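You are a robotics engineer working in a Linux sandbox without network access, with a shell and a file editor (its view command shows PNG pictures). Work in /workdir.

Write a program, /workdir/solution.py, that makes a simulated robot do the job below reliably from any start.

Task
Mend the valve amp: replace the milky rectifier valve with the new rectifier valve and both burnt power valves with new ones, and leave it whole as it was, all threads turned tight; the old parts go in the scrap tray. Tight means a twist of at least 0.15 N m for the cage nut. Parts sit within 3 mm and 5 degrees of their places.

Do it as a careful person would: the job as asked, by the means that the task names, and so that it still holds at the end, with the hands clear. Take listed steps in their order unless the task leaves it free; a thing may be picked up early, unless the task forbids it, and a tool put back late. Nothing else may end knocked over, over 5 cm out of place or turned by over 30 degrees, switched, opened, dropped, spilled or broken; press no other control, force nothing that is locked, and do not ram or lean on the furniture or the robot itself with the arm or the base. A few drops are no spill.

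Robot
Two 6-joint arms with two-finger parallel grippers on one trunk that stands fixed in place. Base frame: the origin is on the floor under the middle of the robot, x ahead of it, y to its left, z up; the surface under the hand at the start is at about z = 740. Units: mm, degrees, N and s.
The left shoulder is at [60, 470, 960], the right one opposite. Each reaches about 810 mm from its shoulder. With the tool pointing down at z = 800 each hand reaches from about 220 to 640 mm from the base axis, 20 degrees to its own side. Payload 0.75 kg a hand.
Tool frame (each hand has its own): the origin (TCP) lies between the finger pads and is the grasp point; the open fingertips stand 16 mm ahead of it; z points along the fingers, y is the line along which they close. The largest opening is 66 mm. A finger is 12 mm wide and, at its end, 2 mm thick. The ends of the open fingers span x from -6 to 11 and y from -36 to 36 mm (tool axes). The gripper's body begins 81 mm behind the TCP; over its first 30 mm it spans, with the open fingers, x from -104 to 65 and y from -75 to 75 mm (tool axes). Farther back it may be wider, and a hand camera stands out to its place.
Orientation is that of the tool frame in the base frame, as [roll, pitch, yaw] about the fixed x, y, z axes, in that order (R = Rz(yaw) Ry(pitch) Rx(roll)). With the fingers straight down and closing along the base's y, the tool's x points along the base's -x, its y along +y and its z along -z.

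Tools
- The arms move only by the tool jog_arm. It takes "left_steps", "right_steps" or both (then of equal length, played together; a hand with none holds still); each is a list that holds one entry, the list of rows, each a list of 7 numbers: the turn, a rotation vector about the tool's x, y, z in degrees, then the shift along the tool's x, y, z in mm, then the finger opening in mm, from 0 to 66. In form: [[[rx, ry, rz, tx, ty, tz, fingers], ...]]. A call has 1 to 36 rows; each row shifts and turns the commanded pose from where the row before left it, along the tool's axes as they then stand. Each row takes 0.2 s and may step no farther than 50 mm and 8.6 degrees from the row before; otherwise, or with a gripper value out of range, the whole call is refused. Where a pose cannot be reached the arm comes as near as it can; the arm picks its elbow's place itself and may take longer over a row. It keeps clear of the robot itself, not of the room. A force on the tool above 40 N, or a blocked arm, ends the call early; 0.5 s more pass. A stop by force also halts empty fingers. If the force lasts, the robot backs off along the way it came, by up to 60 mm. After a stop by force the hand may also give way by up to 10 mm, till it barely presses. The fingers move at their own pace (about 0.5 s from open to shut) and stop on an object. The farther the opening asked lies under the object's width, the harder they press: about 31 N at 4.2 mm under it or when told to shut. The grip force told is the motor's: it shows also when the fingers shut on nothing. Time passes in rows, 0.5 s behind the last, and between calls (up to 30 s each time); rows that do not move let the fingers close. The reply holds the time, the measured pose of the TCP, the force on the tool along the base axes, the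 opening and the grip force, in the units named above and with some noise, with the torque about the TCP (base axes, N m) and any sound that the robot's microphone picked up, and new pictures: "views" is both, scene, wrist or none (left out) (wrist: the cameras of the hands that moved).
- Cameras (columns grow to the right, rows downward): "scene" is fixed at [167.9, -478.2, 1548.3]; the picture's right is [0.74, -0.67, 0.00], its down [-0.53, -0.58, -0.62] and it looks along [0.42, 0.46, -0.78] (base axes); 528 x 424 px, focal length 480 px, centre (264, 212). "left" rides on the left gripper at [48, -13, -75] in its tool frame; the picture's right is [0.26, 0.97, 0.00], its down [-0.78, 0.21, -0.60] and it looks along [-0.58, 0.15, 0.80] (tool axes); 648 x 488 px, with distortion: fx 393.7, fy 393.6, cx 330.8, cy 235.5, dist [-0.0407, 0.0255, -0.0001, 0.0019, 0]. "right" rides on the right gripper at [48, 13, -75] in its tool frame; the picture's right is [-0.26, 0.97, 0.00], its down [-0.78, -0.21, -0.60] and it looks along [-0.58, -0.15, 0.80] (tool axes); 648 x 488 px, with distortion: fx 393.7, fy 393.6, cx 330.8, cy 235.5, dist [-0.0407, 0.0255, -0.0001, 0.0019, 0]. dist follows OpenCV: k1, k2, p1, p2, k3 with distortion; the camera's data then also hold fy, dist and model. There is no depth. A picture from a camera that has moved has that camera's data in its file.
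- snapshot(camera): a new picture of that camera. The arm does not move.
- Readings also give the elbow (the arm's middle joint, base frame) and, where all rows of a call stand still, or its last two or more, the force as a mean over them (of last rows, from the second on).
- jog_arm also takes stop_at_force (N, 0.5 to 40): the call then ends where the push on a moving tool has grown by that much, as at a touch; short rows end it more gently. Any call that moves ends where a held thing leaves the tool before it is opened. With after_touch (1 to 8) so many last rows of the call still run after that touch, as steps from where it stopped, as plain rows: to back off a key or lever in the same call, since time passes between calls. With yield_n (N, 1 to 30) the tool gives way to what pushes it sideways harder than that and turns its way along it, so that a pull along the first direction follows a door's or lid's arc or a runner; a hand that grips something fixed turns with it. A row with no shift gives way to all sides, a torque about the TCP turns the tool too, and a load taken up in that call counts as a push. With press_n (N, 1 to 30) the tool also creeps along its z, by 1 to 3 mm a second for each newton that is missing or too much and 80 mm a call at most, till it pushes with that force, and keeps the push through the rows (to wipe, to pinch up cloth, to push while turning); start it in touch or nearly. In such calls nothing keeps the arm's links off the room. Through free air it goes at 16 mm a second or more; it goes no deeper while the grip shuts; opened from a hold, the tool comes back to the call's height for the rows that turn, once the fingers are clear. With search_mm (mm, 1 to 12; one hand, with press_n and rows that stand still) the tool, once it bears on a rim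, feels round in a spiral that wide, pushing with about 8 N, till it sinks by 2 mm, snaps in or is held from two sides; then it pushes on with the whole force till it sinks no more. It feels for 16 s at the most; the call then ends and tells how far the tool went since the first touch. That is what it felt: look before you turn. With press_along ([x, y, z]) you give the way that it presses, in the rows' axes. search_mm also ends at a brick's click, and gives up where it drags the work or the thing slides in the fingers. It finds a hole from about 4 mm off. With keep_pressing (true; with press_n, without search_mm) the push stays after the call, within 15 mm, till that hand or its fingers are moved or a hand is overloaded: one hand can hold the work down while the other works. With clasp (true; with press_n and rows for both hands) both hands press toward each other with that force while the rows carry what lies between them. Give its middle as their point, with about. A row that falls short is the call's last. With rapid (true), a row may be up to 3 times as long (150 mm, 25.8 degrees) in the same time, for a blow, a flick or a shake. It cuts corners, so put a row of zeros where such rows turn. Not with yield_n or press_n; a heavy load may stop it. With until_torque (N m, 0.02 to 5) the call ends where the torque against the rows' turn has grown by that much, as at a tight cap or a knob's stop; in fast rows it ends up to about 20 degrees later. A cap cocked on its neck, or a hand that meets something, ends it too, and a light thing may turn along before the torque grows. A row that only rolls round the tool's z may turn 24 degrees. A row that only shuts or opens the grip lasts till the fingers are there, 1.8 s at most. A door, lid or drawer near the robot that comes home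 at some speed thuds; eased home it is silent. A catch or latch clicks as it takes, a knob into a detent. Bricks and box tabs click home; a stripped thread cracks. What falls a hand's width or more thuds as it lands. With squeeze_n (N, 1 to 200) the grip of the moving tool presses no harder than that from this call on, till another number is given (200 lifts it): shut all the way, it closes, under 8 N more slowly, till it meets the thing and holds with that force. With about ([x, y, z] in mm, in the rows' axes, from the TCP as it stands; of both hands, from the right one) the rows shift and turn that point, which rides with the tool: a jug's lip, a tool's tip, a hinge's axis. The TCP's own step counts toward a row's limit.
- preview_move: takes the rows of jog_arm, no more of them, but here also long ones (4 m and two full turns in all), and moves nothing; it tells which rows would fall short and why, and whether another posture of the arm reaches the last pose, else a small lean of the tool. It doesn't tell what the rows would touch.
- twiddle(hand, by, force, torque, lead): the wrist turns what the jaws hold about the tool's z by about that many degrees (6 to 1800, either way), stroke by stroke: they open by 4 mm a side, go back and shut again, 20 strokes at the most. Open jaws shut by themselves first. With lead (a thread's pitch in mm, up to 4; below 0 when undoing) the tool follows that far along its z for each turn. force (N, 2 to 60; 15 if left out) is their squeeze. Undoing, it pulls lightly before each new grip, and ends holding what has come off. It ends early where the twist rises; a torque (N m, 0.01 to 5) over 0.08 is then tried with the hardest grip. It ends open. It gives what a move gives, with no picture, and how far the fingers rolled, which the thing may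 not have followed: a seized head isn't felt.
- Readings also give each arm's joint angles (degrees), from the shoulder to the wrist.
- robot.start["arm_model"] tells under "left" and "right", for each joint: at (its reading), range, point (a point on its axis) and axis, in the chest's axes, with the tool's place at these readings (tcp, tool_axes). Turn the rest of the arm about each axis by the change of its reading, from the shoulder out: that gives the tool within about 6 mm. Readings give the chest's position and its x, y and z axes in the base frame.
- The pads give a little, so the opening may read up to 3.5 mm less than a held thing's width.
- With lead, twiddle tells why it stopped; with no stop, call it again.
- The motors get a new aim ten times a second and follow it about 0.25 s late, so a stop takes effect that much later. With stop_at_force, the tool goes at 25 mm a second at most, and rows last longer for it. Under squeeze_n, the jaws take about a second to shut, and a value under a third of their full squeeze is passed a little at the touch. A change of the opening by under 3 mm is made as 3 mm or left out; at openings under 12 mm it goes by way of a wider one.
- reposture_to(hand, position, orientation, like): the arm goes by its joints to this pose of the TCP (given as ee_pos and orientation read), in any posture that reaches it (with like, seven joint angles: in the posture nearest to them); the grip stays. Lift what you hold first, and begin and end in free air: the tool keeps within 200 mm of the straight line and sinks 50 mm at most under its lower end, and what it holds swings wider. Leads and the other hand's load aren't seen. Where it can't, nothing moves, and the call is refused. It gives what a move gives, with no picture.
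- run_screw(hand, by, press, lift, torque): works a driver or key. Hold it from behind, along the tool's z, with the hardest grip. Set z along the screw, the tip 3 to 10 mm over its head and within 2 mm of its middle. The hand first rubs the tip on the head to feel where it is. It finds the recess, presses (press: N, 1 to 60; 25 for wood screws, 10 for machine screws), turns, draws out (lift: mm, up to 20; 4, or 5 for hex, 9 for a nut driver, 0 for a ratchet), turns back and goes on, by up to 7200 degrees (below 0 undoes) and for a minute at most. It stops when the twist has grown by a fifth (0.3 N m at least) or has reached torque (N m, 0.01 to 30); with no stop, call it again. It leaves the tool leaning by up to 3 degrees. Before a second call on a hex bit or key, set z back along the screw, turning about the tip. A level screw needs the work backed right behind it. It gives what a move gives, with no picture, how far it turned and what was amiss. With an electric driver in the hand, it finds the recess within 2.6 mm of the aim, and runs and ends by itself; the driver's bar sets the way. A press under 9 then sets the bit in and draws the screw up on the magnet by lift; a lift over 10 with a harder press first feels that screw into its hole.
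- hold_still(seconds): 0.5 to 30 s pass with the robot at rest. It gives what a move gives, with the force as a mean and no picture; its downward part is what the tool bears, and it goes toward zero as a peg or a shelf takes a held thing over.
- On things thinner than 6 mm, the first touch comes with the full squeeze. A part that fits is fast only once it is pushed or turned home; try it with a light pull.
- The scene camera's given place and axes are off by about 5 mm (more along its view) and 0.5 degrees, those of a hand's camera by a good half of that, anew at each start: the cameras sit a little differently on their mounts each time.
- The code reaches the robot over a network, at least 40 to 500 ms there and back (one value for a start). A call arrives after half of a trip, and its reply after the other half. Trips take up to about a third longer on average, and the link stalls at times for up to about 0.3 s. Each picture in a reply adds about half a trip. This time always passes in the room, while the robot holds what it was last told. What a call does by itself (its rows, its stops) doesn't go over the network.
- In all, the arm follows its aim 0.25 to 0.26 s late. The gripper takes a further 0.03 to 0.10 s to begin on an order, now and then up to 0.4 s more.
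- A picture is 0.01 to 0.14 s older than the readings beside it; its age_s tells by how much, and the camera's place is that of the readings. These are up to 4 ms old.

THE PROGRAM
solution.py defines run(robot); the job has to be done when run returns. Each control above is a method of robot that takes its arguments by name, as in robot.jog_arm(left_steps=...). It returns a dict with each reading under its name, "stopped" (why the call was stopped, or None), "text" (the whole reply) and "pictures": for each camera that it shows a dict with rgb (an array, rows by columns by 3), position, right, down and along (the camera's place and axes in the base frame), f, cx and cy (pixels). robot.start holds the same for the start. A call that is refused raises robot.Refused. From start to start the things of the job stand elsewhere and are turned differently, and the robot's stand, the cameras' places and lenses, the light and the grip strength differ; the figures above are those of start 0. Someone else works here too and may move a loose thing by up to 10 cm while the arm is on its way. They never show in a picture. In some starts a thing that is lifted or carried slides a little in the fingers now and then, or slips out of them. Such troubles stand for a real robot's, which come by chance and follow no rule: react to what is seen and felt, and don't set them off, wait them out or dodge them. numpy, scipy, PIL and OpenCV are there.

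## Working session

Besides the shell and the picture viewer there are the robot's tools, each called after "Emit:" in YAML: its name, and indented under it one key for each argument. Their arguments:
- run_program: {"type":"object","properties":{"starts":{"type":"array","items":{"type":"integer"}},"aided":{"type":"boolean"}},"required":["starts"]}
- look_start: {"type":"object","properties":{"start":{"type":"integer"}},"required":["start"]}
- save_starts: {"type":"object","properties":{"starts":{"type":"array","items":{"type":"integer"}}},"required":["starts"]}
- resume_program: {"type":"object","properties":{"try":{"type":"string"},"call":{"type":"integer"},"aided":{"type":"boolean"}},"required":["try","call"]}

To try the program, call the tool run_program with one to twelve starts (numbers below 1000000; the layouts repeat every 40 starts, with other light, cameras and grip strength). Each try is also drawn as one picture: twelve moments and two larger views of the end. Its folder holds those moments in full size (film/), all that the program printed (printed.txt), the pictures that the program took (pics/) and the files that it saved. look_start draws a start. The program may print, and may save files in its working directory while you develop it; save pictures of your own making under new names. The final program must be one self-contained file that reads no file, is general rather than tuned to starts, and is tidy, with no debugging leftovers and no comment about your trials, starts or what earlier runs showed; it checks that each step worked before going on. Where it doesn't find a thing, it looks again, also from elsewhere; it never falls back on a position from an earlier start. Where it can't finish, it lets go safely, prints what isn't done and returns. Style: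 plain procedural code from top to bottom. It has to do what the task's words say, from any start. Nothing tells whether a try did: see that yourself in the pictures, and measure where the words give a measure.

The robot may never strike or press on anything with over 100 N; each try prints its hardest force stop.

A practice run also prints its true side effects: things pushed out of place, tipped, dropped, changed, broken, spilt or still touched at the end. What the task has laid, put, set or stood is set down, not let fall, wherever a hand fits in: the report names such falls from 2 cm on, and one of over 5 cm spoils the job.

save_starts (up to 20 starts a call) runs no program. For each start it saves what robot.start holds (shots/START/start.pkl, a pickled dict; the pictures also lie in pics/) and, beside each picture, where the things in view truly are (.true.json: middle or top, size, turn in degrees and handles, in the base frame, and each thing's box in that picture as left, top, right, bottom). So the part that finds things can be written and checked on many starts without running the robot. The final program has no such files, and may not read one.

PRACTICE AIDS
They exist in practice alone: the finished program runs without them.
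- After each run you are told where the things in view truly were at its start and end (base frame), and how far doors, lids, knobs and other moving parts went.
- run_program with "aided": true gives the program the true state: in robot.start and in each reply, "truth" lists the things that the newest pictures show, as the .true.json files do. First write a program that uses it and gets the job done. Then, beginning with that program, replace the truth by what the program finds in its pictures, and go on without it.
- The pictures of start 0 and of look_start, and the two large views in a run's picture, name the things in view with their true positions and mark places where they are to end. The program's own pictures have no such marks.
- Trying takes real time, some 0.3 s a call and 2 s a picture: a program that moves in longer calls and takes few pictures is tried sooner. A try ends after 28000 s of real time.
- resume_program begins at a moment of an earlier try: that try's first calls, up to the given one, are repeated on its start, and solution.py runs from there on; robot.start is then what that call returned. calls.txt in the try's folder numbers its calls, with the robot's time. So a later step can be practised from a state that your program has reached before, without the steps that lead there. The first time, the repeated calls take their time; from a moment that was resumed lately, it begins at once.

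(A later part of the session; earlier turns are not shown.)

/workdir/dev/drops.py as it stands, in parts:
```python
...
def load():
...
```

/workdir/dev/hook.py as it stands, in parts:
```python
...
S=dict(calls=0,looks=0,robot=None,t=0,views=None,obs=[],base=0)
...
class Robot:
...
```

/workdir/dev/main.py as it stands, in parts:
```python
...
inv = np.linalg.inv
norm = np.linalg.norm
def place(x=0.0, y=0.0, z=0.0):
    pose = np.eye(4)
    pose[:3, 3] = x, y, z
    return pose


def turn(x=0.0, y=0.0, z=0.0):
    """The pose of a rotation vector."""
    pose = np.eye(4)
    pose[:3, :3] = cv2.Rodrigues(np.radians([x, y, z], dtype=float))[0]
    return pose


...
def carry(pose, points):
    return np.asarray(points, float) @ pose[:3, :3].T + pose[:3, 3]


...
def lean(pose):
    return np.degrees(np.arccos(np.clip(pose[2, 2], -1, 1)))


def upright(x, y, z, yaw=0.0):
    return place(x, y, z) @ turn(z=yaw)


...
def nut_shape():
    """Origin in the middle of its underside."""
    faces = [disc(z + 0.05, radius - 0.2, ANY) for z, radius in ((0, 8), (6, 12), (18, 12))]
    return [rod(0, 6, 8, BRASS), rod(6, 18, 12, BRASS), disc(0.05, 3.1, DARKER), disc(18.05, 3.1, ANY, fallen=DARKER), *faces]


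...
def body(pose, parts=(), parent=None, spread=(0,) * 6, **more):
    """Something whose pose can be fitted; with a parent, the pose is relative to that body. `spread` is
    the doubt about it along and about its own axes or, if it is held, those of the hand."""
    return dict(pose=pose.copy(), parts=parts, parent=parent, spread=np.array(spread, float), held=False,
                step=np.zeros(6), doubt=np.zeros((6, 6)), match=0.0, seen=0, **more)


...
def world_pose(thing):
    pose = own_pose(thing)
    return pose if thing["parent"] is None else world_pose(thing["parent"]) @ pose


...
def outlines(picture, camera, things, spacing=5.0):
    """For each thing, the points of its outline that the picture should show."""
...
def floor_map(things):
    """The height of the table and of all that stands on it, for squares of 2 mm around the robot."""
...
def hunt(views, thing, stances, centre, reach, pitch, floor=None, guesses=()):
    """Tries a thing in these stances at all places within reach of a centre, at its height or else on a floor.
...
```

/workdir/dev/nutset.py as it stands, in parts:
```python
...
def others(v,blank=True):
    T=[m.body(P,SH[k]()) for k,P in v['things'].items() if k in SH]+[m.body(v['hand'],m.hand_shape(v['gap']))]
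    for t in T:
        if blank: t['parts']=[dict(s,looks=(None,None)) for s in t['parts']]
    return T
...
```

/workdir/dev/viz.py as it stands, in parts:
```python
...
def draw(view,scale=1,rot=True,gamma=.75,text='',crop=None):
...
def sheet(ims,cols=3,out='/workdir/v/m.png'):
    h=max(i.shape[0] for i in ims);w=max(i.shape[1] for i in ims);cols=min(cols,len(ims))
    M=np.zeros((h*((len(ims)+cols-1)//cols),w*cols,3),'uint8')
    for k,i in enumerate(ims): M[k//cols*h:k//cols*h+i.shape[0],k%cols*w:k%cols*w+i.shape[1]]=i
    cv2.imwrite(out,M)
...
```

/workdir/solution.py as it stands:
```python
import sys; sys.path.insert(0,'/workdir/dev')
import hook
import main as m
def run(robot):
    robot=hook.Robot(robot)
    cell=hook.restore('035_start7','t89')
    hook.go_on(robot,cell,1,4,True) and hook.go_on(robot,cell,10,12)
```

```bash
cd /workdir; grep -E "LOOK|HUNT|SETTLE|APPROACH|Trouble|truth cage nut|HOME" runs/041_start7/trace.txt | cut -c1-170 | head -60
```

```text
[90 0s]   truth cage nut [526.0, -162.0, 805.0] 126.0 90
[97 291s] LOOK survey_view ok amp 0.87/243 r[-1.2 -2.6 -1.2  0.1  0.  -0.3] 1.3s
[97 291s] HUNT nut [ 530.  -163.4  803.5] 2/1 0.58/45 1 views 2s
[99 298s] LOOK survey_view ok amp 0.83/284 r[-0.  -0.1  0.4  0.   0.1  0. ] 1.3s
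[99 298s] HUNT nut [ 529.6 -163.9  805.7] 33/89 0.84/61 1 views 2s
[100 298s] LOOK confirm ok amp 0.85/285 r[-0.3  0.  -0.4 -0.  -0.1 -0. ] nut 0.84/62 d[ 0.2  0.2  0.1 -2.  -0.4 -0. ] 2.5s
[100 298s] SETTLE nut [ 529.4 -163.4  805.5] 35/89 -> [ 529.4 -163.4  806. ] 35/90 
[100 298s]   truth cage nut [526.0, -162.0, 805.0] 126.0 90
[100 298s] APPROACH right cage grip 90/40 [500.2 -52.2 854. ] 1/0
[102 307s] LOOK sight ok amp 0.79/101 r[ 1.1  0.4 -0.8  0.1  0.2 -0.1] cage 0.92/131 d[-0.1  0.1  0.   0.  -0.   0. ] 1.2s
[104 310s] LOOK sight ok amp 0.83/97 r[-0.7  0.2  0.2  0.1  0.  -0. ] cage 0.93/161 d[-0.2  0.1 -0.1 -0.  -0.   0. ] 1.1s
[117 337s] LOOK put_down ok amp 0.00/0 r[-0.6  0.4  0.2  0.2  0.   0. ] cage 0.71/149 d[ 0.3 -1.8 -1.8 -1.7  0.5  0.2] 1.4s
[119 344s] LOOK put_down ok amp 0.95/49 r[-1.8  0.7 -0.3  0.  -0.1 -0. ] cage 0.71/151 d[-0.   0.1  0.  -0.   0.  -0. ] 1.1s
[127 360s] SETTLE cage [272.8 -51.  797.6] 1/1 -> [272.8 -51.  800. ] 1/0 
[128 360s] LOOK sight ok amp 0.92/74 r[-0.7  0.6 -0.7  0.   0.1  0.2] cage 0.84/95 d[-2.2 -6.3  0.   0.   0.  -0.2] 1.4s
[128 360s] SETTLE cage [270.7 -57.3 800. ] 1/0 -> [270.7 -57.3 800. ] 1/0 
[128 360s] APPROACH right nut grip -0/115 [ 529.4 -163.4  806. ] 35/90
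[130 367s] LOOK sight ok amp 0.87/233 r[ 0.1 -0.3  1.  -0.1  0.1 -0.3] nut 0.96/106 d[ 1.7 -0.5  0.7 -2.1 -0.8 -0.5] 1.2s
[132 370s] LOOK sight ok amp 0.67/250 r[-0.7  0.  -0.4 -0.1 -0.3  0.1] nut 0.91/143 d[-0.2 -0.1 -0.1 -0.2  0.   0.3] 1.3s
[141 387s] LOOK put_down ok amp 0.81/117 r[-0.6  0.  -0.5  0.1 -0.1  0.1] nut 0.91/152 d[-0.1 -0.1 -0.6  0.1 -0.1 -0. ] 1.2s
[143 397s] LOOK put_down ok amp 0.82/77 r[-0.4 -0.5 -0.4  0.5  0.1  0.1] nut 0.90/155 d[ 0.1  0.  -0.   0.1  0.4 -0. ] 1.1s
[150 412s] SETTLE nut [ 374.8 -113.6  750.6] 121/90 -> [ 374.8 -113.6  752. ] 121/90 
[150 412s]   truth cage nut [373.0, -107.0, 751.0] -150.0 90
[151 412s] LOOK sight ok amp 0.88/97 r[-0.2  0.3 -0.4  0.   0.1  0. ] nut 0.95/107 d[ 1.4  0.4  0.8 -0.2 -0.6 -0.3] 1.0s
[151 412s] SETTLE nut [ 374.  -113.2  750.7] 121/89 -> [ 374.  -113.2  752. ] 121/90 
[151 412s]   truth cage nut [373.0, -107.0, 751.0] -150.0 90
[151 412s] APPROACH right cage grip 90/40 [270.7 -57.3 800. ] 1/0
[153 417s] LOOK sight ok amp 0.96/92 r[-0.1  0.5 -0.4  0.1 -0.   0.1] cage 0.78/118 d[-0.1 -0.8  0.   0.   0.   0. ] 1.0s
[155 419s] LOOK sight ok amp 0.96/78 r[-0.7  0.4 -0.5 -0.1 -0.1 -0. ] cage 0.79/163 d[-0.   0.9  0.   0.   0.  -0.1] 1.1s
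[168 449s] LOOK put_cage_on ok amp 0.95/213 r[-0.4 -1.   0.7  0.4  0.3 -0.2] l[-7.5  8.8  1.2 -0.   0.6  0.2] cage 0.75/305 d[-0.2  2.1 -0.2  0.4  0.2  0.1] 3.0s
[172 454s] LOOK put_cage_on ok amp 0.95/211 r[-0.1  0.   0.   0.1  0.1  0. ] l[0.2 0.1 0.1 0.  0.  0. ] cage 0.76/304 d[-0.3  0.1  0.   0.   0.2  0. ] 2.5s
[177 463s] LOOK mate ok amp 0.94/252 r[-0.6  0.7 -0.4  0.1  0.1 -0.1] l[-0.3  0.1 -0.7  0.   0.   0. ] cage 0.81/278 d[ 0.3  0.7 -0.   0.2 -0.2 -0. ] 2.3s
[185 476s] LOOK mate ok amp 0.93/241 r[-0.5  0.4 -0.1  0.   0.  -0. ] l[ 0.1 -0.2 -1.1  0.1 -0.1 -0. ] cage 0.83/277 d[-0.  0.  0.  0.  0. -0.] 2.2s
[194 491s] LOOK check_home ok amp 0.89/334 r[-0.3  0.7 -0.3  0.2  0.1  0.1] l[-0.9  0.3 -1.5  0.  -0.1 -0.1] cage 0.86/266 d[ 0.6  0.5  0.1 -0.2 -0.3 -0.1] 2.3s
[194 491s] HOME cage [ 0.6  0.5  0.1 -0.2 -0.3 -0.1]
[194 491s] APPROACH right nut grip -0/48 [ 374.  -113.2  752. ] 121/90
[197 505s] LOOK sight ok amp 0.93/119 r[-0.5 -1.2 -2.6 -0.1 -0.2  0.1] nut 0.94/93 d[ 2.3  0.  -1.1 -0.5  0.5 -0.4] 1.1s
[199 508s] LOOK sight ok amp 0.85/72 r[-0.5 -0.7  0.5  0.1  0.2  0.1] nut 0.92/127 d[ 0.7 -0.6 -0.2  0.3 -0.7  0.3] 1.0s
[209 527s] LOOK put_down ok amp 0.94/90 r[-0.2  0.7 -1.  -0.1  0.1  0.1] nut 0.94/128 d[-1.1 -0.1 -0.4  0.1 -0.1 -0. ] 1.1s
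[211 536s] LOOK put_down ok amp 0.95/121 r[ 0.4  1.8  2.5 -0.1  0.4 -0. ] nut 0.71/130 d[-0.6  0.1  0.2  0.   0.6  0. ] 1.1s
[217 549s] SETTLE nut [ 373.1 -111.7  748.4] 92/0 -> [ 373.1 -111.7  749. ] 92/0 
[217 549s]   truth cage nut [371.0, -106.0, 749.0] -159.0 0
[218 549s] LOOK sight ok amp 0.92/154 r[-0.   0.3 -0.2  0.1  0.1  0. ] nut 1.00/74 d[-1.   0.9  0.   0.   0.   0.1] 1.1s
[218 549s] SETTLE nut [ 372.2 -112.8  749. ] 92/0 -> [ 372.2 -112.8  749. ] 92/0 
[218 549s]   truth cage nut [371.0, -106.0, 749.0] -159.0 0
[218 549s] APPROACH right nut grip 90/15 [ 372.2 -112.8  749. ] 47/0
[220 554s] LOOK sight ok amp 0.85/129 r[-0.8 -0.7 -0.9  0.1 -0.1 -0. ] nut 0.93/99 d[ 0.   0.4  0.   0.   0.  -0. ] 1.2s
[222 557s] LOOK sight ok amp 0.67/52 r[-0.8  0.1 -0.1  0.2  0.1  0. ] nut 0.97/124 d[-0.2  0.2  0.   0.   0.  -0.1] 1.0s
[234 585s] LOOK mate ok amp 0.60/103 r[-0.1 -0.2  1.7  0.2  0.2  0.1] nut 0.94/141 d[ 0.1 -0.8  0.3 -0.8 -0.  -0. ] 1.4s
[238 592s] LOOK mate ok amp 0.64/93 r[-0.3  0.2  0.2  0.   0.2  0.1] nut 0.93/141 d[ 0.  -0.1  0.  -0.2 -0.1 -0. ] 1.2s
[246 612s] LOOK check_home ok amp 0.78/251 r[-0.3  0.4 -1.1  0.3  0.1  0. ] nut 0.91/103 d[-0.5  0.2  0.3 -0.  -0.1  0. ] 1.4s
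[246 612s] HOME nut [-0.5  0.2  0.3 -0.  -0.1  0. ]
```

View /workdir/runs/041_start7/film.png

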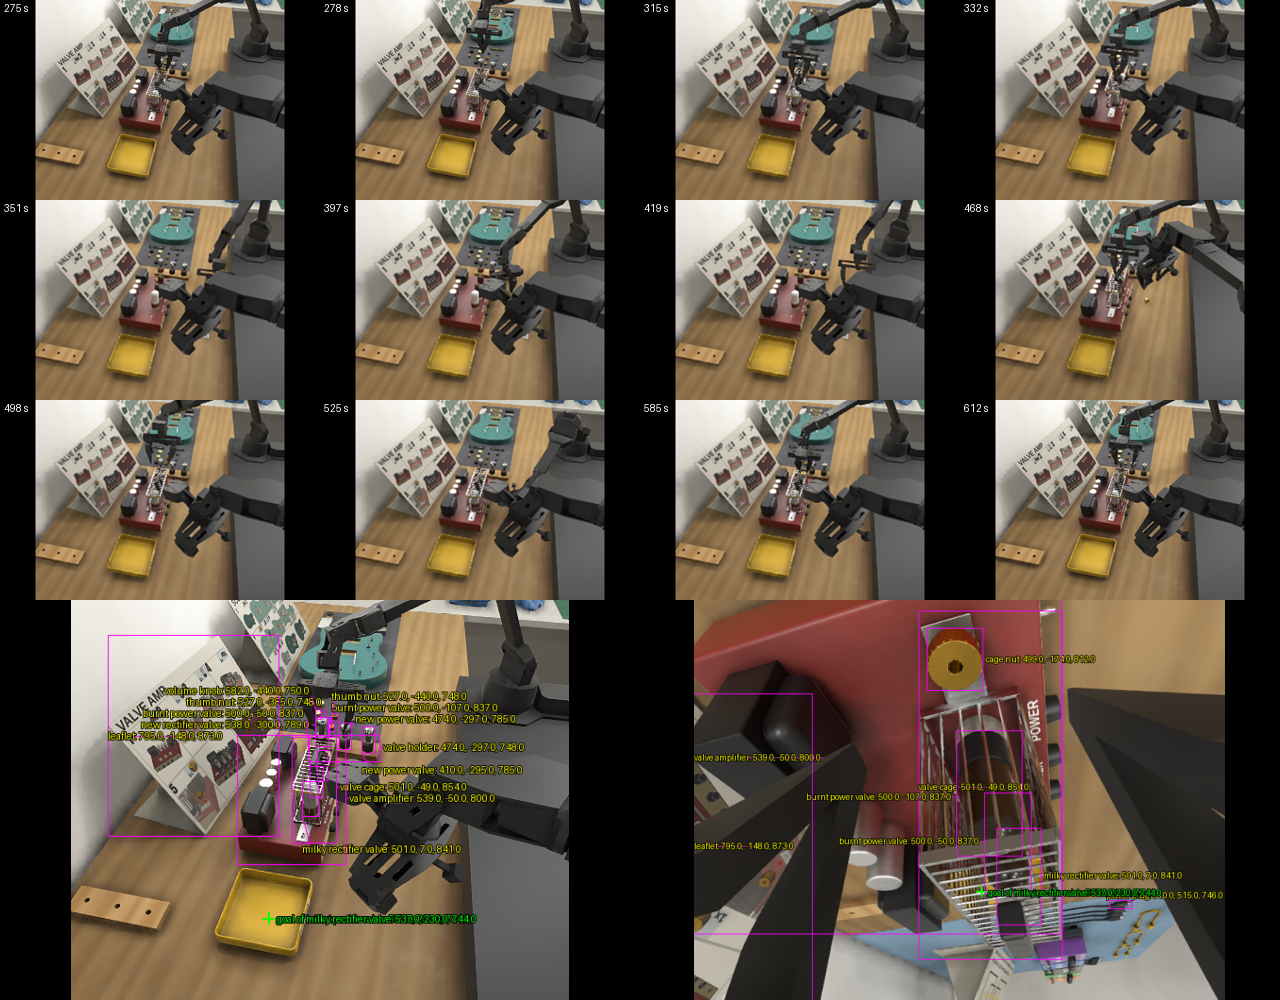

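```bash
cd /workdir; cat > /tmp/alike.py <<'E'
import sys,pickle,time,numpy as np,cv2,collections; sys.path.insert(0,'/workdir/dev')
import main as m, viz, nutset as ns
from main import *
np.set_printoptions(precision=1,suppress=True,linewidth=220)
V=pickle.load(open('dev/nutset.pkl','rb'))
stances=[turn(z=yaw)@turn(y=t)@place(0,0,-9) for t in (0,90,-90,180) for yaw in ([0] if t%180==0 else range(-90,90,20))]
ims=[]
for spot in ((527,-385,748),(472,-385,746),(527,-440,748),(472,-440,746),(582,-385,750)):
    C=[]
    for v in V:
        W=v['things']['amp']@inv(upright(501,-50,740)); P=carry(W,spot); c=carry(inv(v['cam']),P)
        if 0<c[2]<420 and abs(c[0])<.7*c[2] and abs(c[1])<.55*c[2]:
            p=dict(f=393,cx=330,cy=235,rgb=np.empty((488,648,0))); t=body(place(*P)@place(z=-9),nut_shape())
            n=sum(len(r['points']) for r in outlines(p,body(v['cam']),[t]+ns.others(v)))
            n0=sum(len(r['points']) for r in outlines(p,body(v['cam']),[t]))
            if n>.9*n0: C.append((norm(c),P,v))
    C.sort(key=lambda c:c[0])
    for d,P,v in C[:2]:
        nut=body(np.eye(4),nut_shape()); views=[(ns.pic(v),body(v['cam'],spread=(1.5,1.5,1.5,0,0,0)),[nut]+ns.others(v))]
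        hunt(views,nut,stances,P,15,3,floor_map([])); Q=world_pose(nut)
        print(spot,v['run'],v['call'],int(d),carry(Q,(0,0,9))-P,'lean %.0f'%lean(Q),'%.2f/%d'%(nut['match'],nut['seen']))
        ims.append(viz.draw(views[0],6,crop=(P,300),text=str(spot)))
viz.sheet(ims,4)
E
python3 /tmp/alike.py
```

```text
(527, -385, 748) 038_start23 238 188 [ 9.3 -3.1 -1.2] lean 92 0.31/87
(527, -385, 748) 038_start19 261 222 [-3.1 -0.2  1.3] lean 179 0.36/55
(472, -385, 746) 040_start8 26 323 [-3.3  2.2  2.7] lean 179 0.37/64
(472, -385, 746) 038_start0 178 393 [2.4 4.5 3. ] lean 0 0.31/41
(527, -440, 748) 040_start8 26 363 [-0.   1.5  1. ] lean 0 0.45/49
(527, -440, 748) 038_start0 178 453 [10.6 15.8  3.1] lean 91 0.40/46
(472, -440, 746) 040_start8 26 343 [-2.6  1.4  3. ] lean 0 0.25/48
(472, -440, 746) 035_start5 20 407 [-3.8  1.5  3.2] lean 180 0.31/49
(582, -385, 750) 038_start19 232 194 [-1.8  0.2 -1. ] lean 0 0.38/87
(582, -385, 750) 038_start19 230 232 [-1.9 -1.5 -1. ] lean 0 0.37/77
```

View /workdir/v/m.png

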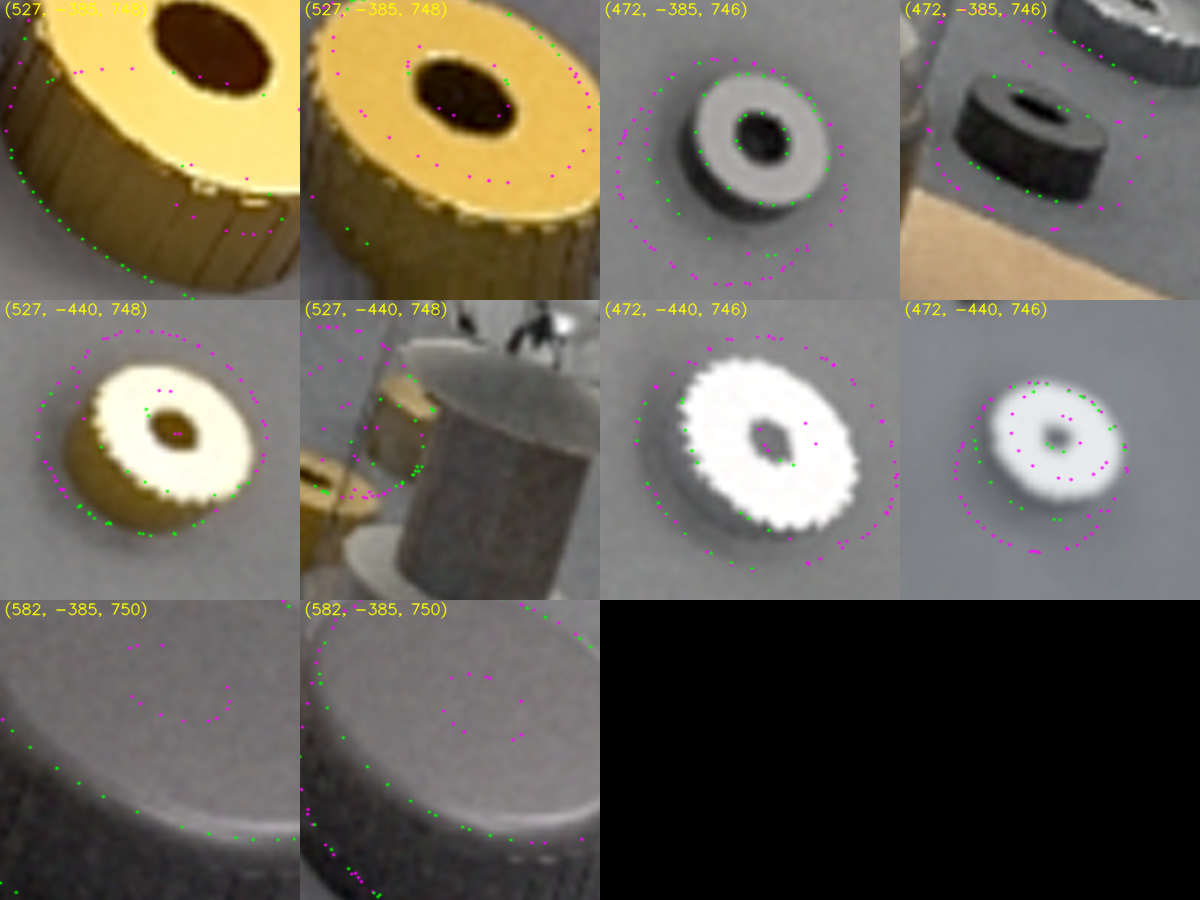

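```bash
cd /workdir; sed -n 1,25p dev/collect.py
```

```text
import sys; sys.path.insert(0,'/workdir/dev')
import hook, pickle, copy; from hook import say,tr,S,name_of
from main import *
import main as m
def run(robot):
    robot=hook.Robot(robot)
    rng=np.random.default_rng(int(abs(robot.start['right_ee_pos'][0]*1000+robot.start['left_ee_pos'][1]*10)))
    cell=dict(left=new_arm(robot,'left'),right=new_arm(robot,'right'))
    m.survey(cell)
    plan=[(m.take_nut_off,(),400),(m.take_cage_off,(),None)]+[(m.scrap_valve,(k,),380) for k in range(3)]+[(m.fit_valve,(k,),380) for k in range(3)]+[(m.put_cage_on,(),450)]
    for n,(step,args,far) in enumerate(plan):
        S['drop']=None if far is None else rng.uniform(0,far)
        if step is m.scrap_valve and rng.random()<0.25 or step is m.fit_valve and rng.random()<0.25: S['drop']=None
        try:
            step(cell,*args); continue
        except (Trouble,robot.Refused) as e:
            say(n,e)
        try:
            for arm in cell['left'],cell['right']:
                thing=arm['load']
                if thing is not None and arm['gap']<5:
                    at=world_pose(thing); m.release(arm); cell['things']=[t for t in cell['things'] if t is not thing]
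                    m.park(cell,cell['left' if arm is cell['right'] else 'right'])
                    views=[]; tru=[]
                    target=np.array([*at[:2,3],TABLE+40])
```

```bash
cd /workdir; python3 - <<'E'
import pickle,numpy as np
K={}
for k in range(40):
    s=pickle.load(open(f'shots/{k}/start.pkl','rb')); K[k]=np.r_[s['right_ee_pos'],s['left_ee_pos']]
pickle.dump(K,open('dev/startkeys.pkl','wb'))
A=np.array(list(K.values())); D=np.linalg.norm(A[:,None]-A,axis=2)+np.eye(40)*1e3; print(D.min())
E
cat > dev/sol_drop.py <<'E'
import sys; sys.path.insert(0,'/workdir/dev')
import hook, pickle, numpy as np
import main as m
PLAN={1:{1:15,4:30},2:{1:45,5:120},3:{1:120,6:250},4:{1:230,4:330},5:{2:30,5:40},6:{2:70,6:150},9:{2:130,4:200},10:{2:200,5:300},
      11:{2:330,7:100},12:{1:80,8:30,11:150},13:{2:100,10:250},14:{1:30,9:200,11:330}}
def run(robot):
    K=pickle.load(open('/workdir/dev/startkeys.pkl','rb')); here=np.r_[robot.start['right_ee_pos'],robot.start['left_ee_pos']]
    plan=PLAN[min(K,key=lambda k:np.linalg.norm(K[k]-here))]; print('plan',plan)
    attempt=m.attempt
    def with_drop(robot,cell,step,*a):
        k=[k for k,s in enumerate(m.STEPS) if s[1] is step and tuple(s[2:])==a]
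        hook.S['drop']=plan.get(k[0]) if k else None
        return attempt(robot,cell,step,*a)
    m.attempt=with_drop
    m.run(hook.Robot(robot))
E
cp dev/sol_drop.py solution.py; rm -rf bak/src_ctx9a; cp -r src bak/src_ctx9a
```

```text
1.3228756555322976
```

Emit:
run_program:
  starts: [1,2,3,4,5,6,9,10,11,12,13,14]
  aided: true

```text
start 1: the program did not end by itself; ended at 26 s after 16 calls; force stops 0; side effects: none; picture: runs/042_start1/film.png
truly, at the start (base frame, mm): valve cage middle [501.0, -50.0, 854.0], turned -90.0 degrees; new rectifier valve middle [526.0, -300.0, 789.0], turned -92.0 degrees; new power valve middle [462.0, -297.0, 785.0], turned -92.0 degrees; new power valve middle [398.0, -295.0, 785.0], turned -92.0 degrees; cage nut middle [501.0, -174.0, 806.0], turned -90.0 degrees; milky rectifier valve middle [501.0, 7.0, 841.0], turned -90.0 degrees; burnt power valve middle [501.0, -50.0, 837.0], turned -90.0 degrees; burnt power valve middle [501.0, -107.0, 837.0], turned -90.0 degrees; scrap tray top [537.0, 230.0, 744.0], turned -90.0 degrees; valve holder middle [462.0, -297.0, 748.0], turned -92.0 degrees; tailpiece spacer middle [472.0, -385.0, 746.0], turned -90.0 degrees; valve amplifier middle [540.0, -50.0, 800.0], turned -90.0 degrees; thumb nut middle [527.0, -385.0, 748.0], turned -90.0 degrees; thumbwheel middle [472.0, -440.0, 746.0], turned -90.0 degrees; tone knob middle [582.0, -385.0, 750.0], turned -90.0 degrees; thumbwheel middle [472.0, -495.0, 746.0], turned -90.0 degrees
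truly, at the end (base frame, mm): valve cage middle [501.0, -50.0, 854.0], turned -90.0 degrees; new rectifier valve middle [526.0, -300.0, 789.0], turned -92.0 degrees; new power valve middle [462.0, -297.0, 785.0], turned -92.0 degrees; new power valve middle [398.0, -295.0, 785.0], turned -92.0 degrees; cage nut middle [501.0, -174.0, 806.0], turned -90.0 degrees; milky rectifier valve middle [501.0, 7.0, 841.0], turned -90.0 degrees; burnt power valve middle [501.0, -50.0, 837.0], turned -90.0 degrees; burnt power valve middle [501.0, -107.0, 837.0], turned -90.0 degrees; scrap tray top [537.0, 230.0, 744.0], turned -90.0 degrees; valve amplifier middle [540.0, -50.0, 800.0], turned -90.0 degrees; valve holder middle [462.0, -297.0, 748.0], turned -92.0 degrees; scrap tray middle [537.0, 230.0, 755.0], turned -90.0 degrees
plan {1: 15, 4: 30}

start 2: the program ran to its end; ended at 908 s after 282 calls; force stops 0; side effects: va dead1 was dropped, not set down; picture: runs/042_start2/film.png
truly, at the start (base frame, mm): valve cage middle [501.0, -50.0, 854.0], turned -90.0 degrees; new rectifier valve middle [530.0, -298.0, 789.0], turned -85.0 degrees; new power valve middle [466.0, -304.0, 785.0], turned -85.0 degrees; new power valve middle [403.0, -309.0, 785.0], turned -85.0 degrees; cage nut middle [501.0, -174.0, 806.0], turned -90.0 degrees; milky rectifier valve middle [501.0, 7.0, 841.0], turned -90.0 degrees; burnt power valve middle [501.0, -50.0, 837.0], turned -90.0 degrees; burnt power valve middle [501.0, -107.0, 837.0], turned -90.0 degrees; scrap tray top [537.0, 230.0, 744.0], turned -90.0 degrees; valve holder middle [466.0, -304.0, 748.0], turned -85.0 degrees; valve amplifier middle [540.0, -50.0, 800.0], turned -90.0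 degrees
truly, at the end (base frame, mm): valve cage middle [272.0, -46.0, 800.0], turned -91.0 degrees; new rectifier valve middle [530.0, -298.0, 789.0], turned -85.0 degrees; new power valve middle [466.0, -304.0, 785.0], turned -85.0 degrees; new power valve middle [403.0, -309.0, 785.0], turned -85.0 degrees; cage nut middle [372.0, -108.0, 749.0], turned -134.0 degrees; milky rectifier valve middle [577.0, 224.0, 761.0], turned -2.0 degrees; burnt power valve middle [556.0, 18.0, 809.0], turned 8.0 degrees; burnt power valve middle [499.0, -106.0, 837.0], turned -91.0 degrees; scrap tray top [537.0, 230.0, 744.0], turned -90.0 degrees; valve holder middle [466.0, -304.0, 748.0], turned -85.0 degrees; tailpiece spacer middle [472.0, -385.0, 746.0], turned -90.0 degrees; power plug middle [310.0, 515.0, 746.0], turned 80.0 degrees; thumbwheel middle [472.0, -440.0, 746.0], turned -90.0 degrees; thumb nut middle [527.0, -385.0, 748.0], turned -90.0 degrees; scrap tray middle [537.0, 230.0, 755.0], turned -90.0 degrees; power lead middle [409.0, 535.0, 743.0]
plan {1: 45, 5: 120}
[97] Trouble: the nut slipped out.
[252] Trouble: the old valve slipped out.
[263] Trouble: the old valve can't be reached.
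[269] Trouble: the old valve can't be reached.
[272] Trouble: the old valve can't be reached.
[275] Trouble: the old valve can't be reached.
[278] Trouble: the old valve can't be reached.
[281] Trouble: the old valve can't be reached.
[281] Not done: scrap the first burnt power valve; scrap the second burnt power valve; fit the new rectifier valve; fit the first new power valve; fit the second new power valve; put the cage back; put the cage nut back; turn the cage nut tight.

start 3: the simulator could not run this start; take another

start 4: the program did not end by itself; ended at 38 s after 19 calls; force stops 0; side effects: none; picture: runs/042_start4/film.png
truly, at the start (base frame, mm): valve cage middle [501.0, -50.0, 854.0], turned -90.0 degrees; new rectifier valve middle [502.0, -303.0, 789.0], turned -88.0 degrees; new power valve middle [438.0, -305.0, 785.0], turned -88.0 degrees; new power valve middle [374.0, -308.0, 785.0], turned -88.0 degrees; cage nut middle [501.0, -174.0, 806.0], turned -90.0 degrees; milky rectifier valve middle [501.0, 7.0, 841.0], turned -90.0 degrees; burnt power valve middle [501.0, -50.0, 837.0], turned -90.0 degrees; burnt power valve middle [501.0, -107.0, 837.0], turned -90.0 degrees; scrap tray top [537.0, 230.0, 744.0], turned -90.0 degrees; valve amplifier middle [540.0, -50.0, 800.0], turned -90.0 degrees; valve holder middle [438.0, -305.0, 748.0], turned -88.0 degrees; scrap tray middle [537.0, 230.0, 755.0], turned -90.0 degrees
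truly, at the end (base frame, mm): valve cage middle [501.0, -50.0, 854.0], turned -90.0 degrees; new rectifier valve middle [502.0, -303.0, 789.0], turned -88.0 degrees; new power valve middle [438.0, -305.0, 785.0], turned -88.0 degrees; new power valve middle [374.0, -308.0, 785.0], turned -88.0 degrees; cage nut middle [501.0, -174.0, 806.0], turned -90.0 degrees; milky rectifier valve middle [501.0, 7.0, 841.0], turned -90.0 degrees; burnt power valve middle [501.0, -50.0, 837.0], turned -90.0 degrees; burnt power valve middle [501.0, -107.0, 837.0], turned -90.0 degrees; scrap tray top [537.0, 230.0, 744.0], turned -90.0 degrees; valve holder middle [438.0, -305.0, 748.0], turned -88.0 degrees; tailpiece spacer middle [472.0, -385.0, 746.0], turned -90.0 degrees; scrap tray middle [537.0, 230.0, 755.0], turned -90.0 degrees; thumbwheel middle [472.0, -440.0, 746.0], turned -90.0 degrees; thumb nut middle [527.0, -385.0, 748.0], turned -90.0 degrees; thumbwheel middle [472.0, -495.0, 746.0], turned -90.0 degrees; thumb nut middle [527.0, -440.0, 748.0], turned -90.0 degrees
plan {1: 230, 4: 330}

start 5: the simulator could not run this start; take another

start 6: the program ran to its end; ended at 766 s after 254 calls; force stops 0; side effects: none; picture: runs/042_start6/film.png
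truly, at the start (base frame, mm): valve cage middle [501.0, -50.0, 854.0], turned -90.0 degrees; new rectifier valve middle [522.0, -277.0, 789.0], turned -85.0 degrees; new power valve middle [458.0, -283.0, 785.0], turned -85.0 degrees; new power valve middle [395.0, -288.0, 785.0], turned -85.0 degrees; cage nut middle [501.0, -174.0, 806.0], turned -90.0 degrees; milky rectifier valve middle [501.0, 7.0, 841.0], turned -90.0 degrees; burnt power valve middle [501.0, -50.0, 837.0], turned -90.0 degrees; burnt power valve middle [501.0, -107.0, 837.0], turned -90.0 degrees; scrap tray top [537.0, 230.0, 744.0], turned -90.0 degrees; valve holder middle [458.0, -283.0, 748.0], turned -85.0 degrees; valve amplifier middle [540.0, -50.0, 800.0], turned -90.0 degrees; thumb nut middle [527.0, -385.0, 748.0], turned -90.0 degrees
truly, at the end (base frame, mm): valve cage middle [274.0, -45.0, 800.0], turned -91.0 degrees; new rectifier valve middle [522.0, -277.0, 789.0], turned -85.0 degrees; new power valve middle [458.0, -283.0, 785.0], turned -85.0 degrees; new power valve middle [395.0, -288.0, 785.0], turned -85.0 degrees; cage nut middle [373.0, -108.0, 749.0], turned -176.0 degrees; milky rectifier valve middle [580.0, 224.0, 761.0], turned -13.0 degrees; burnt power valve middle [538.0, 223.0, 759.0], turned -3.0 degrees; burnt power valve middle [547.0, -135.0, 809.0], turned -163.0 degrees; scrap tray top [537.0, 230.0, 744.0], turned -90.0 degrees; valve holder middle [458.0, -283.0, 748.0], turned -85.0 degrees; tailpiece spacer middle [472.0, -385.0, 746.0], turned -90.0 degrees; thumbwheel middle [472.0, -440.0, 746.0], turned -90.0 degrees; thumb nut middle [527.0, -385.0, 748.0], turned -90.0 degrees; scrap tray middle [537.0, 230.0, 755.0], turned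 -90.0 degrees; thumbwheel middle [472.0, -495.0, 746.0], turned -90.0 degrees; thumb nut middle [527.0, -440.0, 748.0], turned -90.0 degrees
plan {2: 70, 6: 150}
[118] Trouble: the cage slipped out.
[221] Trouble: the old valve slipped out.
[232] Trouble: the old valve can't be reached.
[238] Trouble: the old valve can't be reached.
[244] Trouble: the old valve can't be reached.
[247] Trouble: the old valve can't be reached.
[250] Trouble: the old valve can't be reached.
[253] Trouble: the old valve can't be reached.
[253] Not done: scrap the second burnt power valve; fit the new rectifier valve; fit the first new power valve; fit the second new power valve; put the cage back; put the cage nut back; turn the cage nut tight.

start 9: the program ran to its end; ended at 908 s after 276 calls; force stops 0; side effects: none; picture: runs/042_start9/film.png
truly, at the start (base frame, mm): valve cage middle [501.0, -50.0, 854.0], turned -90.0 degrees; new rectifier valve middle [513.0, -296.0, 789.0], turned -100.0 degrees; new power valve middle [450.0, -285.0, 785.0], turned -100.0 degrees; new power valve middle [387.0, -274.0, 785.0], turned -100.0 degrees; cage nut middle [501.0, -174.0, 806.0], turned -90.0 degrees; milky rectifier valve middle [501.0, 7.0, 841.0], turned -90.0 degrees; burnt power valve middle [501.0, -50.0, 837.0], turned -90.0 degrees; burnt power valve middle [501.0, -107.0, 837.0], turned -90.0 degrees; scrap tray top [537.0, 230.0, 744.0], turned -90.0 degrees; valve holder middle [450.0, -285.0, 748.0], turned -100.0 degrees; valve amplifier middle [540.0, -50.0, 800.0], turned -90.0 degrees; scrap tray middle [537.0, 230.0, 755.0], turned -90.0 degrees; thumb nut middle [527.0, -385.0, 748.0], turned -90.0 degrees
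truly, at the end (base frame, mm): valve cage middle [272.0, -46.0, 800.0], turned -90.0 degrees; new rectifier valve middle [513.0, -296.0, 789.0], turned -100.0 degrees; new power valve middle [450.0, -285.0, 785.0], turned -100.0 degrees; new power valve middle [387.0, -274.0, 785.0], turned -100.0 degrees; cage nut middle [371.0, -107.0, 749.0], turned 2.0 degrees; milky rectifier valve middle [606.0, 146.0, 776.0], turned -70.0 degrees; burnt power valve middle [500.0, -49.0, 837.0], turned -90.0 degrees; burnt power valve middle [500.0, -106.0, 837.0], turned -90.0 degrees; scrap tray top [537.0, 235.0, 744.0], turned -87.0 degrees; valve holder middle [450.0, -285.0, 748.0], turned -100.0 degrees; tailpiece spacer middle [472.0, -385.0, 746.0], turned -90.0 degrees; thumbwheel middle [472.0, -440.0, 746.0], turned -90.0 degrees; scrap tray middle [537.0, 235.0, 755.0], turned -87.0 degrees; thumb nut middle [527.0, -385.0, 748.0], turned -90.0 degrees; thumbwheel middle [472.0, -495.0, 746.0], turned -90.0 degrees; thumb nut middle [527.0, -440.0, 748.0], turned -90.0 degrees
plan {2: 130, 4: 200}
[120] Trouble: the cage slipped out.
[173] Trouble: the old valve slipped out.
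[184] look failed in confirm
[191] look failed in sight
[191] Trouble: the old valve isn't where it was.
[204] look failed in sight
[204] Trouble: the old valve isn't where it was.
[215] look failed in confirm
[220] look failed in confirm
[237] look failed in confirm
[245] look failed in confirm
[250] look failed in confirm
[255] look failed in confirm
[260] Trouble: the old valve can't be reached.
[266] Trouble: the old valve can't be reached.
[272] Trouble: the old valve can't be reached.
[275] Trouble: the old valve can't be reached.
[275] Not done: scrap the milky rectifier valve; scrap the first burnt power valve; scrap the second burnt power valve; fit the new rectifier valve; fit the first new power valve; fit the second new power valve; put the cage back; put the cage nut back; turn the cage nut tight.

start 10: the program ran to its end; ended at 1605 s after 527 calls; force stops 0; side effects: none; picture: runs/042_start10/film.png
truly, at the start (base frame, mm): valve cage middle [501.0, -50.0, 854.0], turned -90.0 degrees; new rectifier valve middle [549.0, -261.0, 789.0], turned -69.0 degrees; new power valve middle [490.0, -285.0, 785.0], turned -69.0 degrees; new power valve middle [430.0, -308.0, 785.0], turned -69.0 degrees; cage nut middle [501.0, -174.0, 806.0], turned -90.0 degrees; milky rectifier valve middle [501.0, 7.0, 841.0], turned -90.0 degrees; burnt power valve middle [501.0, -50.0, 837.0], turned -90.0 degrees; burnt power valve middle [501.0, -107.0, 837.0], turned -90.0 degrees; scrap tray top [537.0, 230.0, 744.0], turned -90.0 degrees; valve holder middle [490.0, -285.0, 748.0], turned -69.0 degrees; tailpiece spacer middle [472.0, -385.0, 746.0], turned -90.0 degrees; thumb nut middle [527.0, -385.0, 748.0], turned -90.0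 degrees; thumbwheel middle [472.0, -440.0, 746.0], turned -90.0 degrees; tone knob middle [582.0, -385.0, 750.0], turned -90.0 degrees; valve amplifier middle [540.0, -50.0, 800.0], turned -90.0 degrees; thumbwheel middle [472.0, -495.0, 746.0], turned -90.0 degrees
truly, at the end (base frame, mm): valve cage middle [501.0, -49.0, 854.0], turned -90.0 degrees; new rectifier valve middle [501.0, 8.0, 841.0], turned -92.0 degrees; new power valve middle [500.0, -49.0, 837.0], turned -91.0 degrees; new power valve middle [500.0, -106.0, 837.0], turned -91.0 degrees; cage nut middle [500.0, -173.0, 806.0], turned 154.0 degrees; milky rectifier valve middle [542.0, 273.0, 761.0], turned 75.0 degrees; burnt power valve middle [544.0, 232.0, 759.0], turned 83.0 degrees; burnt power valve middle [544.0, 193.0, 759.0], turned 87.0 degrees; scrap tray top [537.0, 230.0, 744.0], turned -90.0 degrees; tailpiece spacer middle [472.0, -385.0, 746.0], turned -90.0 degrees; valve holder middle [499.0, -280.0, 748.0], turned -69.0 degrees; thumbwheel middle [472.0, -440.0, 746.0], turned -90.0 degrees; power plug middle [310.0, 515.0, 746.0], turned 80.0 degrees; thumb nut middle [527.0, -385.0, 748.0], turned -90.0 degrees; scrap tray middle [537.0, 230.0, 755.0], turned -90.0 degrees; thumbwheel middle [472.0, -495.0, 746.0], turned -90.0 degrees
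plan {2: 200, 5: 300}
[123] Trouble: the cage slipped out.
[204] Trouble: the old valve slipped out.
[526] The amp is mended.

start 11: the program ran to its end; ended at 581 s after 147 calls; force stops 0; side effects: none; picture: runs/042_start11/film.png
truly, at the start (base frame, mm): valve cage middle [501.0, -50.0, 854.0], turned -90.0 degrees; new rectifier valve middle [487.0, -291.0, 789.0], turned -100.0 degrees; new power valve middle [424.0, -280.0, 785.0], turned -100.0 degrees; new power valve middle [361.0, -270.0, 785.0], turned -100.0 degrees; cage nut middle [501.0, -174.0, 806.0], turned -90.0 degrees; milky rectifier valve middle [501.0, 7.0, 841.0], turned -90.0 degrees; burnt power valve middle [501.0, -50.0, 837.0], turned -90.0 degrees; burnt power valve middle [501.0, -107.0, 837.0], turned -90.0 degrees; scrap tray top [537.0, 230.0, 744.0], turned -90.0 degrees; valve holder middle [424.0, -280.0, 748.0], turned -100.0 degrees; valve amplifier middle [540.0, -50.0, 800.0], turned -90.0 degrees
truly, at the end (base frame, mm): valve cage middle [244.0, -1.0, 769.0], turned -103.0 degrees; new rectifier valve middle [487.0, -291.0, 789.0], turned -100.0 degrees; new power valve middle [424.0, -280.0, 785.0], turned -100.0 degrees; new power valve middle [361.0, -270.0, 785.0], turned -100.0 degrees; cage nut middle [373.0, -104.0, 749.0], turned -163.0 degrees; milky rectifier valve middle [501.0, 7.0, 841.0], turned -90.0 degrees; burnt power valve middle [501.0, -50.0, 837.0], turned -90.0 degrees; burnt power valve middle [500.0, -107.0, 837.0], turned -90.0 degrees; scrap tray top [537.0, 230.0, 744.0], turned -90.0 degrees; valve holder middle [424.0, -280.0, 748.0], turned -100.0 degrees; tailpiece spacer middle [472.0, -385.0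, 746.0], turned -90.0 degrees; thumbwheel middle [472.0, -440.0, 746.0], turned -90.0 degrees; thumb nut middle [527.0, -385.0, 748.0], turned -90.0 degrees; scrap tray middle [537.0, 230.0, 755.0], turned -90.0 degrees; thumb nut middle [527.0, -440.0, 748.0], turned -90.0 degrees; thumbwheel middle [472.0, -495.0, 746.0], turned -90.0 degrees
plan {2: 330, 7: 100}
[120] Trouble: the cage slipped out.
[131] Trouble: the cage can't be reached.
[134] Trouble: the cage can't be reached.
[137] Trouble: the cage can't be reached.
[140] Trouble: the cage can't be reached.
[143] Trouble: the cage can't be reached.
[146] Trouble: the cage can't be reached.
[146] Not done: take the cage off; clear the amp's top; scrap the milky rectifier valve; scrap the first burnt power valve; scrap the second burnt power valve; fit the new rectifier valve; fit the first new power valve; fit the second new power valve; put the cage back; put the cage nut back; turn the cage nut tight.

start 12: the program ran to its end; ended at 1706 s after 590 calls; force stops 0; side effects: none; picture: runs/042_start12/film.png
truly, at the start (base frame, mm): valve cage middle [501.0, -50.0, 854.0], turned -90.0 degrees; new rectifier valve middle [527.0, -285.0, 789.0], turned -105.0 degrees; new power valve middle [465.0, -268.0, 785.0], turned -105.0 degrees; new power valve middle [404.0, -251.0, 785.0], turned -105.0 degrees; cage nut middle [501.0, -174.0, 806.0], turned -90.0 degrees; milky rectifier valve middle [501.0, 7.0, 841.0], turned -90.0 degrees; burnt power valve middle [501.0, -50.0, 837.0], turned -90.0 degrees; burnt power valve middle [501.0, -107.0, 837.0], turned -90.0 degrees; scrap tray top [537.0, 230.0, 744.0], turned -90.0 degrees; valve holder middle [465.0, -268.0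, 748.0], turned -105.0 degrees; valve amplifier middle [540.0, -50.0, 800.0], turned -90.0 degrees; tailpiece spacer middle [472.0, -385.0, 746.0], turned -90.0 degrees; thumb nut middle [527.0, -385.0, 748.0], turned -90.0 degrees
truly, at the end (base frame, mm): valve cage middle [501.0, -49.0, 854.0], turned -90.0 degrees; new rectifier valve middle [501.0, 8.0, 841.0], turned -92.0 degrees; new power valve middle [501.0, -49.0, 837.0], turned -92.0 degrees; new power valve middle [500.0, -106.0, 837.0], turned -92.0 degrees; cage nut middle [500.0, -173.0, 806.0], turned -118.0 degrees; milky rectifier valve middle [582.0, 223.0, 761.0], turned -12.0 degrees; burnt power valve middle [543.0, 222.0, 759.0], turned -18.0 degrees; burnt power valve middle [500.0, 222.0, 759.0], turned -3.0 degrees; scrap tray top [537.0, 230.0, 744.0], turned -90.0 degrees; valve holder middle [478.0, -260.0, 748.0], turned -102.0 degrees; tailpiece spacer middle [472.0, -385.0, 746.0], turned -90.0 degrees; thumbwheel middle [472.0, -440.0, 746.0], turned -90.0 degrees; scrap tray middle [537.0, 230.0, 755.0], turned -90.0 degrees; power plug middle [310.0, 515.0, 746.0], turned 80.0 degrees; thumb nut middle [527.0, -385.0, 748.0], turned -90.0 degrees; thumbwheel middle [472.0, -495.0, 746.0], turned -90.0 degrees
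plan {1: 80, 8: 30, 11: 150}
[95] Trouble: the nut slipped out.
[342] Trouble: the new valve slipped out.
[480] Trouble: the nut slipped out.
[589] The amp is mended.

start 13: the program ran to its end; ended at 786 s after 235 calls; force stops 0; side effects: none; picture: runs/042_start13/film.png
truly, at the start (base frame, mm): valve cage middle [501.0, -50.0, 854.0], turned -90.0 degrees; new rectifier valve middle [573.0, -260.0, 789.0], turned -87.0 degrees; new power valve middle [509.0, -263.0, 785.0], turned -87.0 degrees; new power valve middle [445.0, -267.0, 785.0], turned -87.0 degrees; cage nut middle [501.0, -174.0, 806.0], turned -90.0 degrees; milky rectifier valve middle [501.0, 7.0, 841.0], turned -90.0 degrees; burnt power valve middle [501.0, -50.0, 837.0], turned -90.0 degrees; burnt power valve middle [501.0, -107.0, 837.0], turned -90.0 degrees; scrap tray top [537.0, 230.0, 744.0], turned -90.0 degrees; valve holder middle [509.0, -263.0, 748.0], turned -87.0 degrees
truly, at the end (base frame, mm): valve cage middle [272.0, -46.0, 800.0], turned -90.0 degrees; new rectifier valve middle [573.0, -260.0, 789.0], turned -87.0 degrees; new power valve middle [509.0, -263.0, 785.0], turned -87.0 degrees; new power valve middle [445.0, -267.0, 785.0], turned -87.0 degrees; cage nut middle [371.0, -107.0, 749.0], turned 93.0 degrees; milky rectifier valve middle [355.0, 82.0, 757.0], turned -2.0 degrees; burnt power valve middle [500.0, -50.0, 837.0], turned -90.0 degrees; burnt power valve middle [500.0, -107.0, 837.0], turned -90.0 degrees; scrap tray top [537.0, 230.0, 744.0], turned -90.0 degrees; tailpiece spacer middle [472.0, -385.0, 746.0], turned -90.0 degrees; valve holder middle [509.0, -263.0, 748.0], turned -87.0 degrees; power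 plug middle [310.0, 515.0, 746.0], turned 80.0 degrees; thumbwheel middle [472.0, -440.0, 746.0], turned -90.0 degrees; thumb nut middle [527.0, -385.0, 748.0], turned -90.0 degrees; scrap tray middle [537.0, 230.0, 755.0], turned -90.0 degrees; power plug middle [310.0, 555.0, 746.0], turned -60.0 degrees
plan {2: 100, 10: 250}
[120] Trouble: the cage slipped out.
[175] Trouble: the left arm can't reach its place.
[180] Trouble: the left arm was stopped: out of reach.
[188] Trouble: the left arm can't reach its place.
[197] Trouble: the left arm can't reach its place.
[207] Trouble: the left arm can't reach its place.
[216] Trouble: the left arm can't reach its place.
[223] Trouble: the left arm can't reach its place.
[223] Not done: scrap the milky rectifier valve; scrap the first burnt power valve; scrap the second burnt power valve; fit the new rectifier valve; fit the first new power valve; fit the second new power valve; put the cage back; put the cage nut back; turn the cage nut tight.

start 14: the program ran to its end; ended at 1379 s after 409 calls; force stops 0; side effects: none; picture: runs/042_start14/film.png
truly, at the start (base frame, mm): valve cage middle [501.0, -50.0, 854.0], turned -90.0 degrees; new rectifier valve middle [571.0, -272.0, 789.0], turned -86.0 degrees; new power valve middle [507.0, -277.0, 785.0], turned -86.0 degrees; new power valve middle [443.0, -281.0, 785.0], turned -86.0 degrees; cage nut middle [501.0, -174.0, 806.0], turned -90.0 degrees; milky rectifier valve middle [501.0, 7.0, 841.0], turned -90.0 degrees; burnt power valve middle [501.0, -50.0, 837.0], turned -90.0 degrees; burnt power valve middle [501.0, -107.0, 837.0], turned -90.0 degrees; scrap tray top [537.0, 230.0, 744.0], turned -90.0 degrees; valve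 amplifier middle [540.0, -50.0, 800.0], turned -90.0 degrees; valve holder middle [507.0, -277.0, 748.0], turned -86.0 degrees; scrap tray middle [537.0, 230.0, 755.0], turned -90.0 degrees
truly, at the end (base frame, mm): valve cage middle [272.0, -45.0, 800.0], turned -90.0 degrees; new rectifier valve middle [501.0, 7.0, 841.0], turned -90.0 degrees; new power valve middle [501.0, -50.0, 837.0], turned -91.0 degrees; new power valve middle [357.0, -158.0, 755.0], turned 14.0 degrees; cage nut middle [373.0, -96.0, 751.0], turned 180.0 degrees; milky rectifier valve middle [579.0, 225.0, 761.0], turned -7.0 degrees; burnt power valve middle [544.0, 223.0, 759.0], turned -17.0 degrees; burnt power valve middle [501.0, 221.0, 759.0], turned -2.0 degrees; scrap tray top [536.0, 230.0, 744.0], turned -90.0 degrees; tailpiece spacer middle [472.0, -385.0, 746.0], turned -90.0 degrees; thumbwheel middle [472.0, -440.0, 746.0], turned -90.0 degrees; valve holder middle [519.0, -272.0, 748.0], turned -85.0 degrees; thumb nut middle [527.0, -385.0, 748.0], turned -90.0 degrees; power plug middle [310.0, 515.0, 746.0], turned 80.0 degrees; scrap tray middle [536.0, 230.0, 755.0], turned -90.0 degrees; thumbwheel middle [472.0, -495.0, 746.0], turned -90.0 degrees
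plan {1: 30, 9: 200, 11: 330}
[94] Trouble: the nut slipped out.
[312] Trouble: the new valve slipped out.
[328] look failed in sight
[328] Trouble: the new valve isn't where it was.
[341] look failed in sight
[341] Trouble: the new valve isn't where it was.
[352] look failed in confirm
[359] look failed in sight
[359] Trouble: the new valve isn't where it was.
[374] look failed in sight
[374] Trouble: the new valve isn't where it was.
[387] look failed in sight
[387] Trouble: the new valve isn't where it was.
[398] look failed in confirm
[408] look failed in sight
[408] Trouble: the new valve isn't where it was.
[408] Not done: fit the second new power valve; put the cage back; put the cage nut back; turn the cage nut tight.
```

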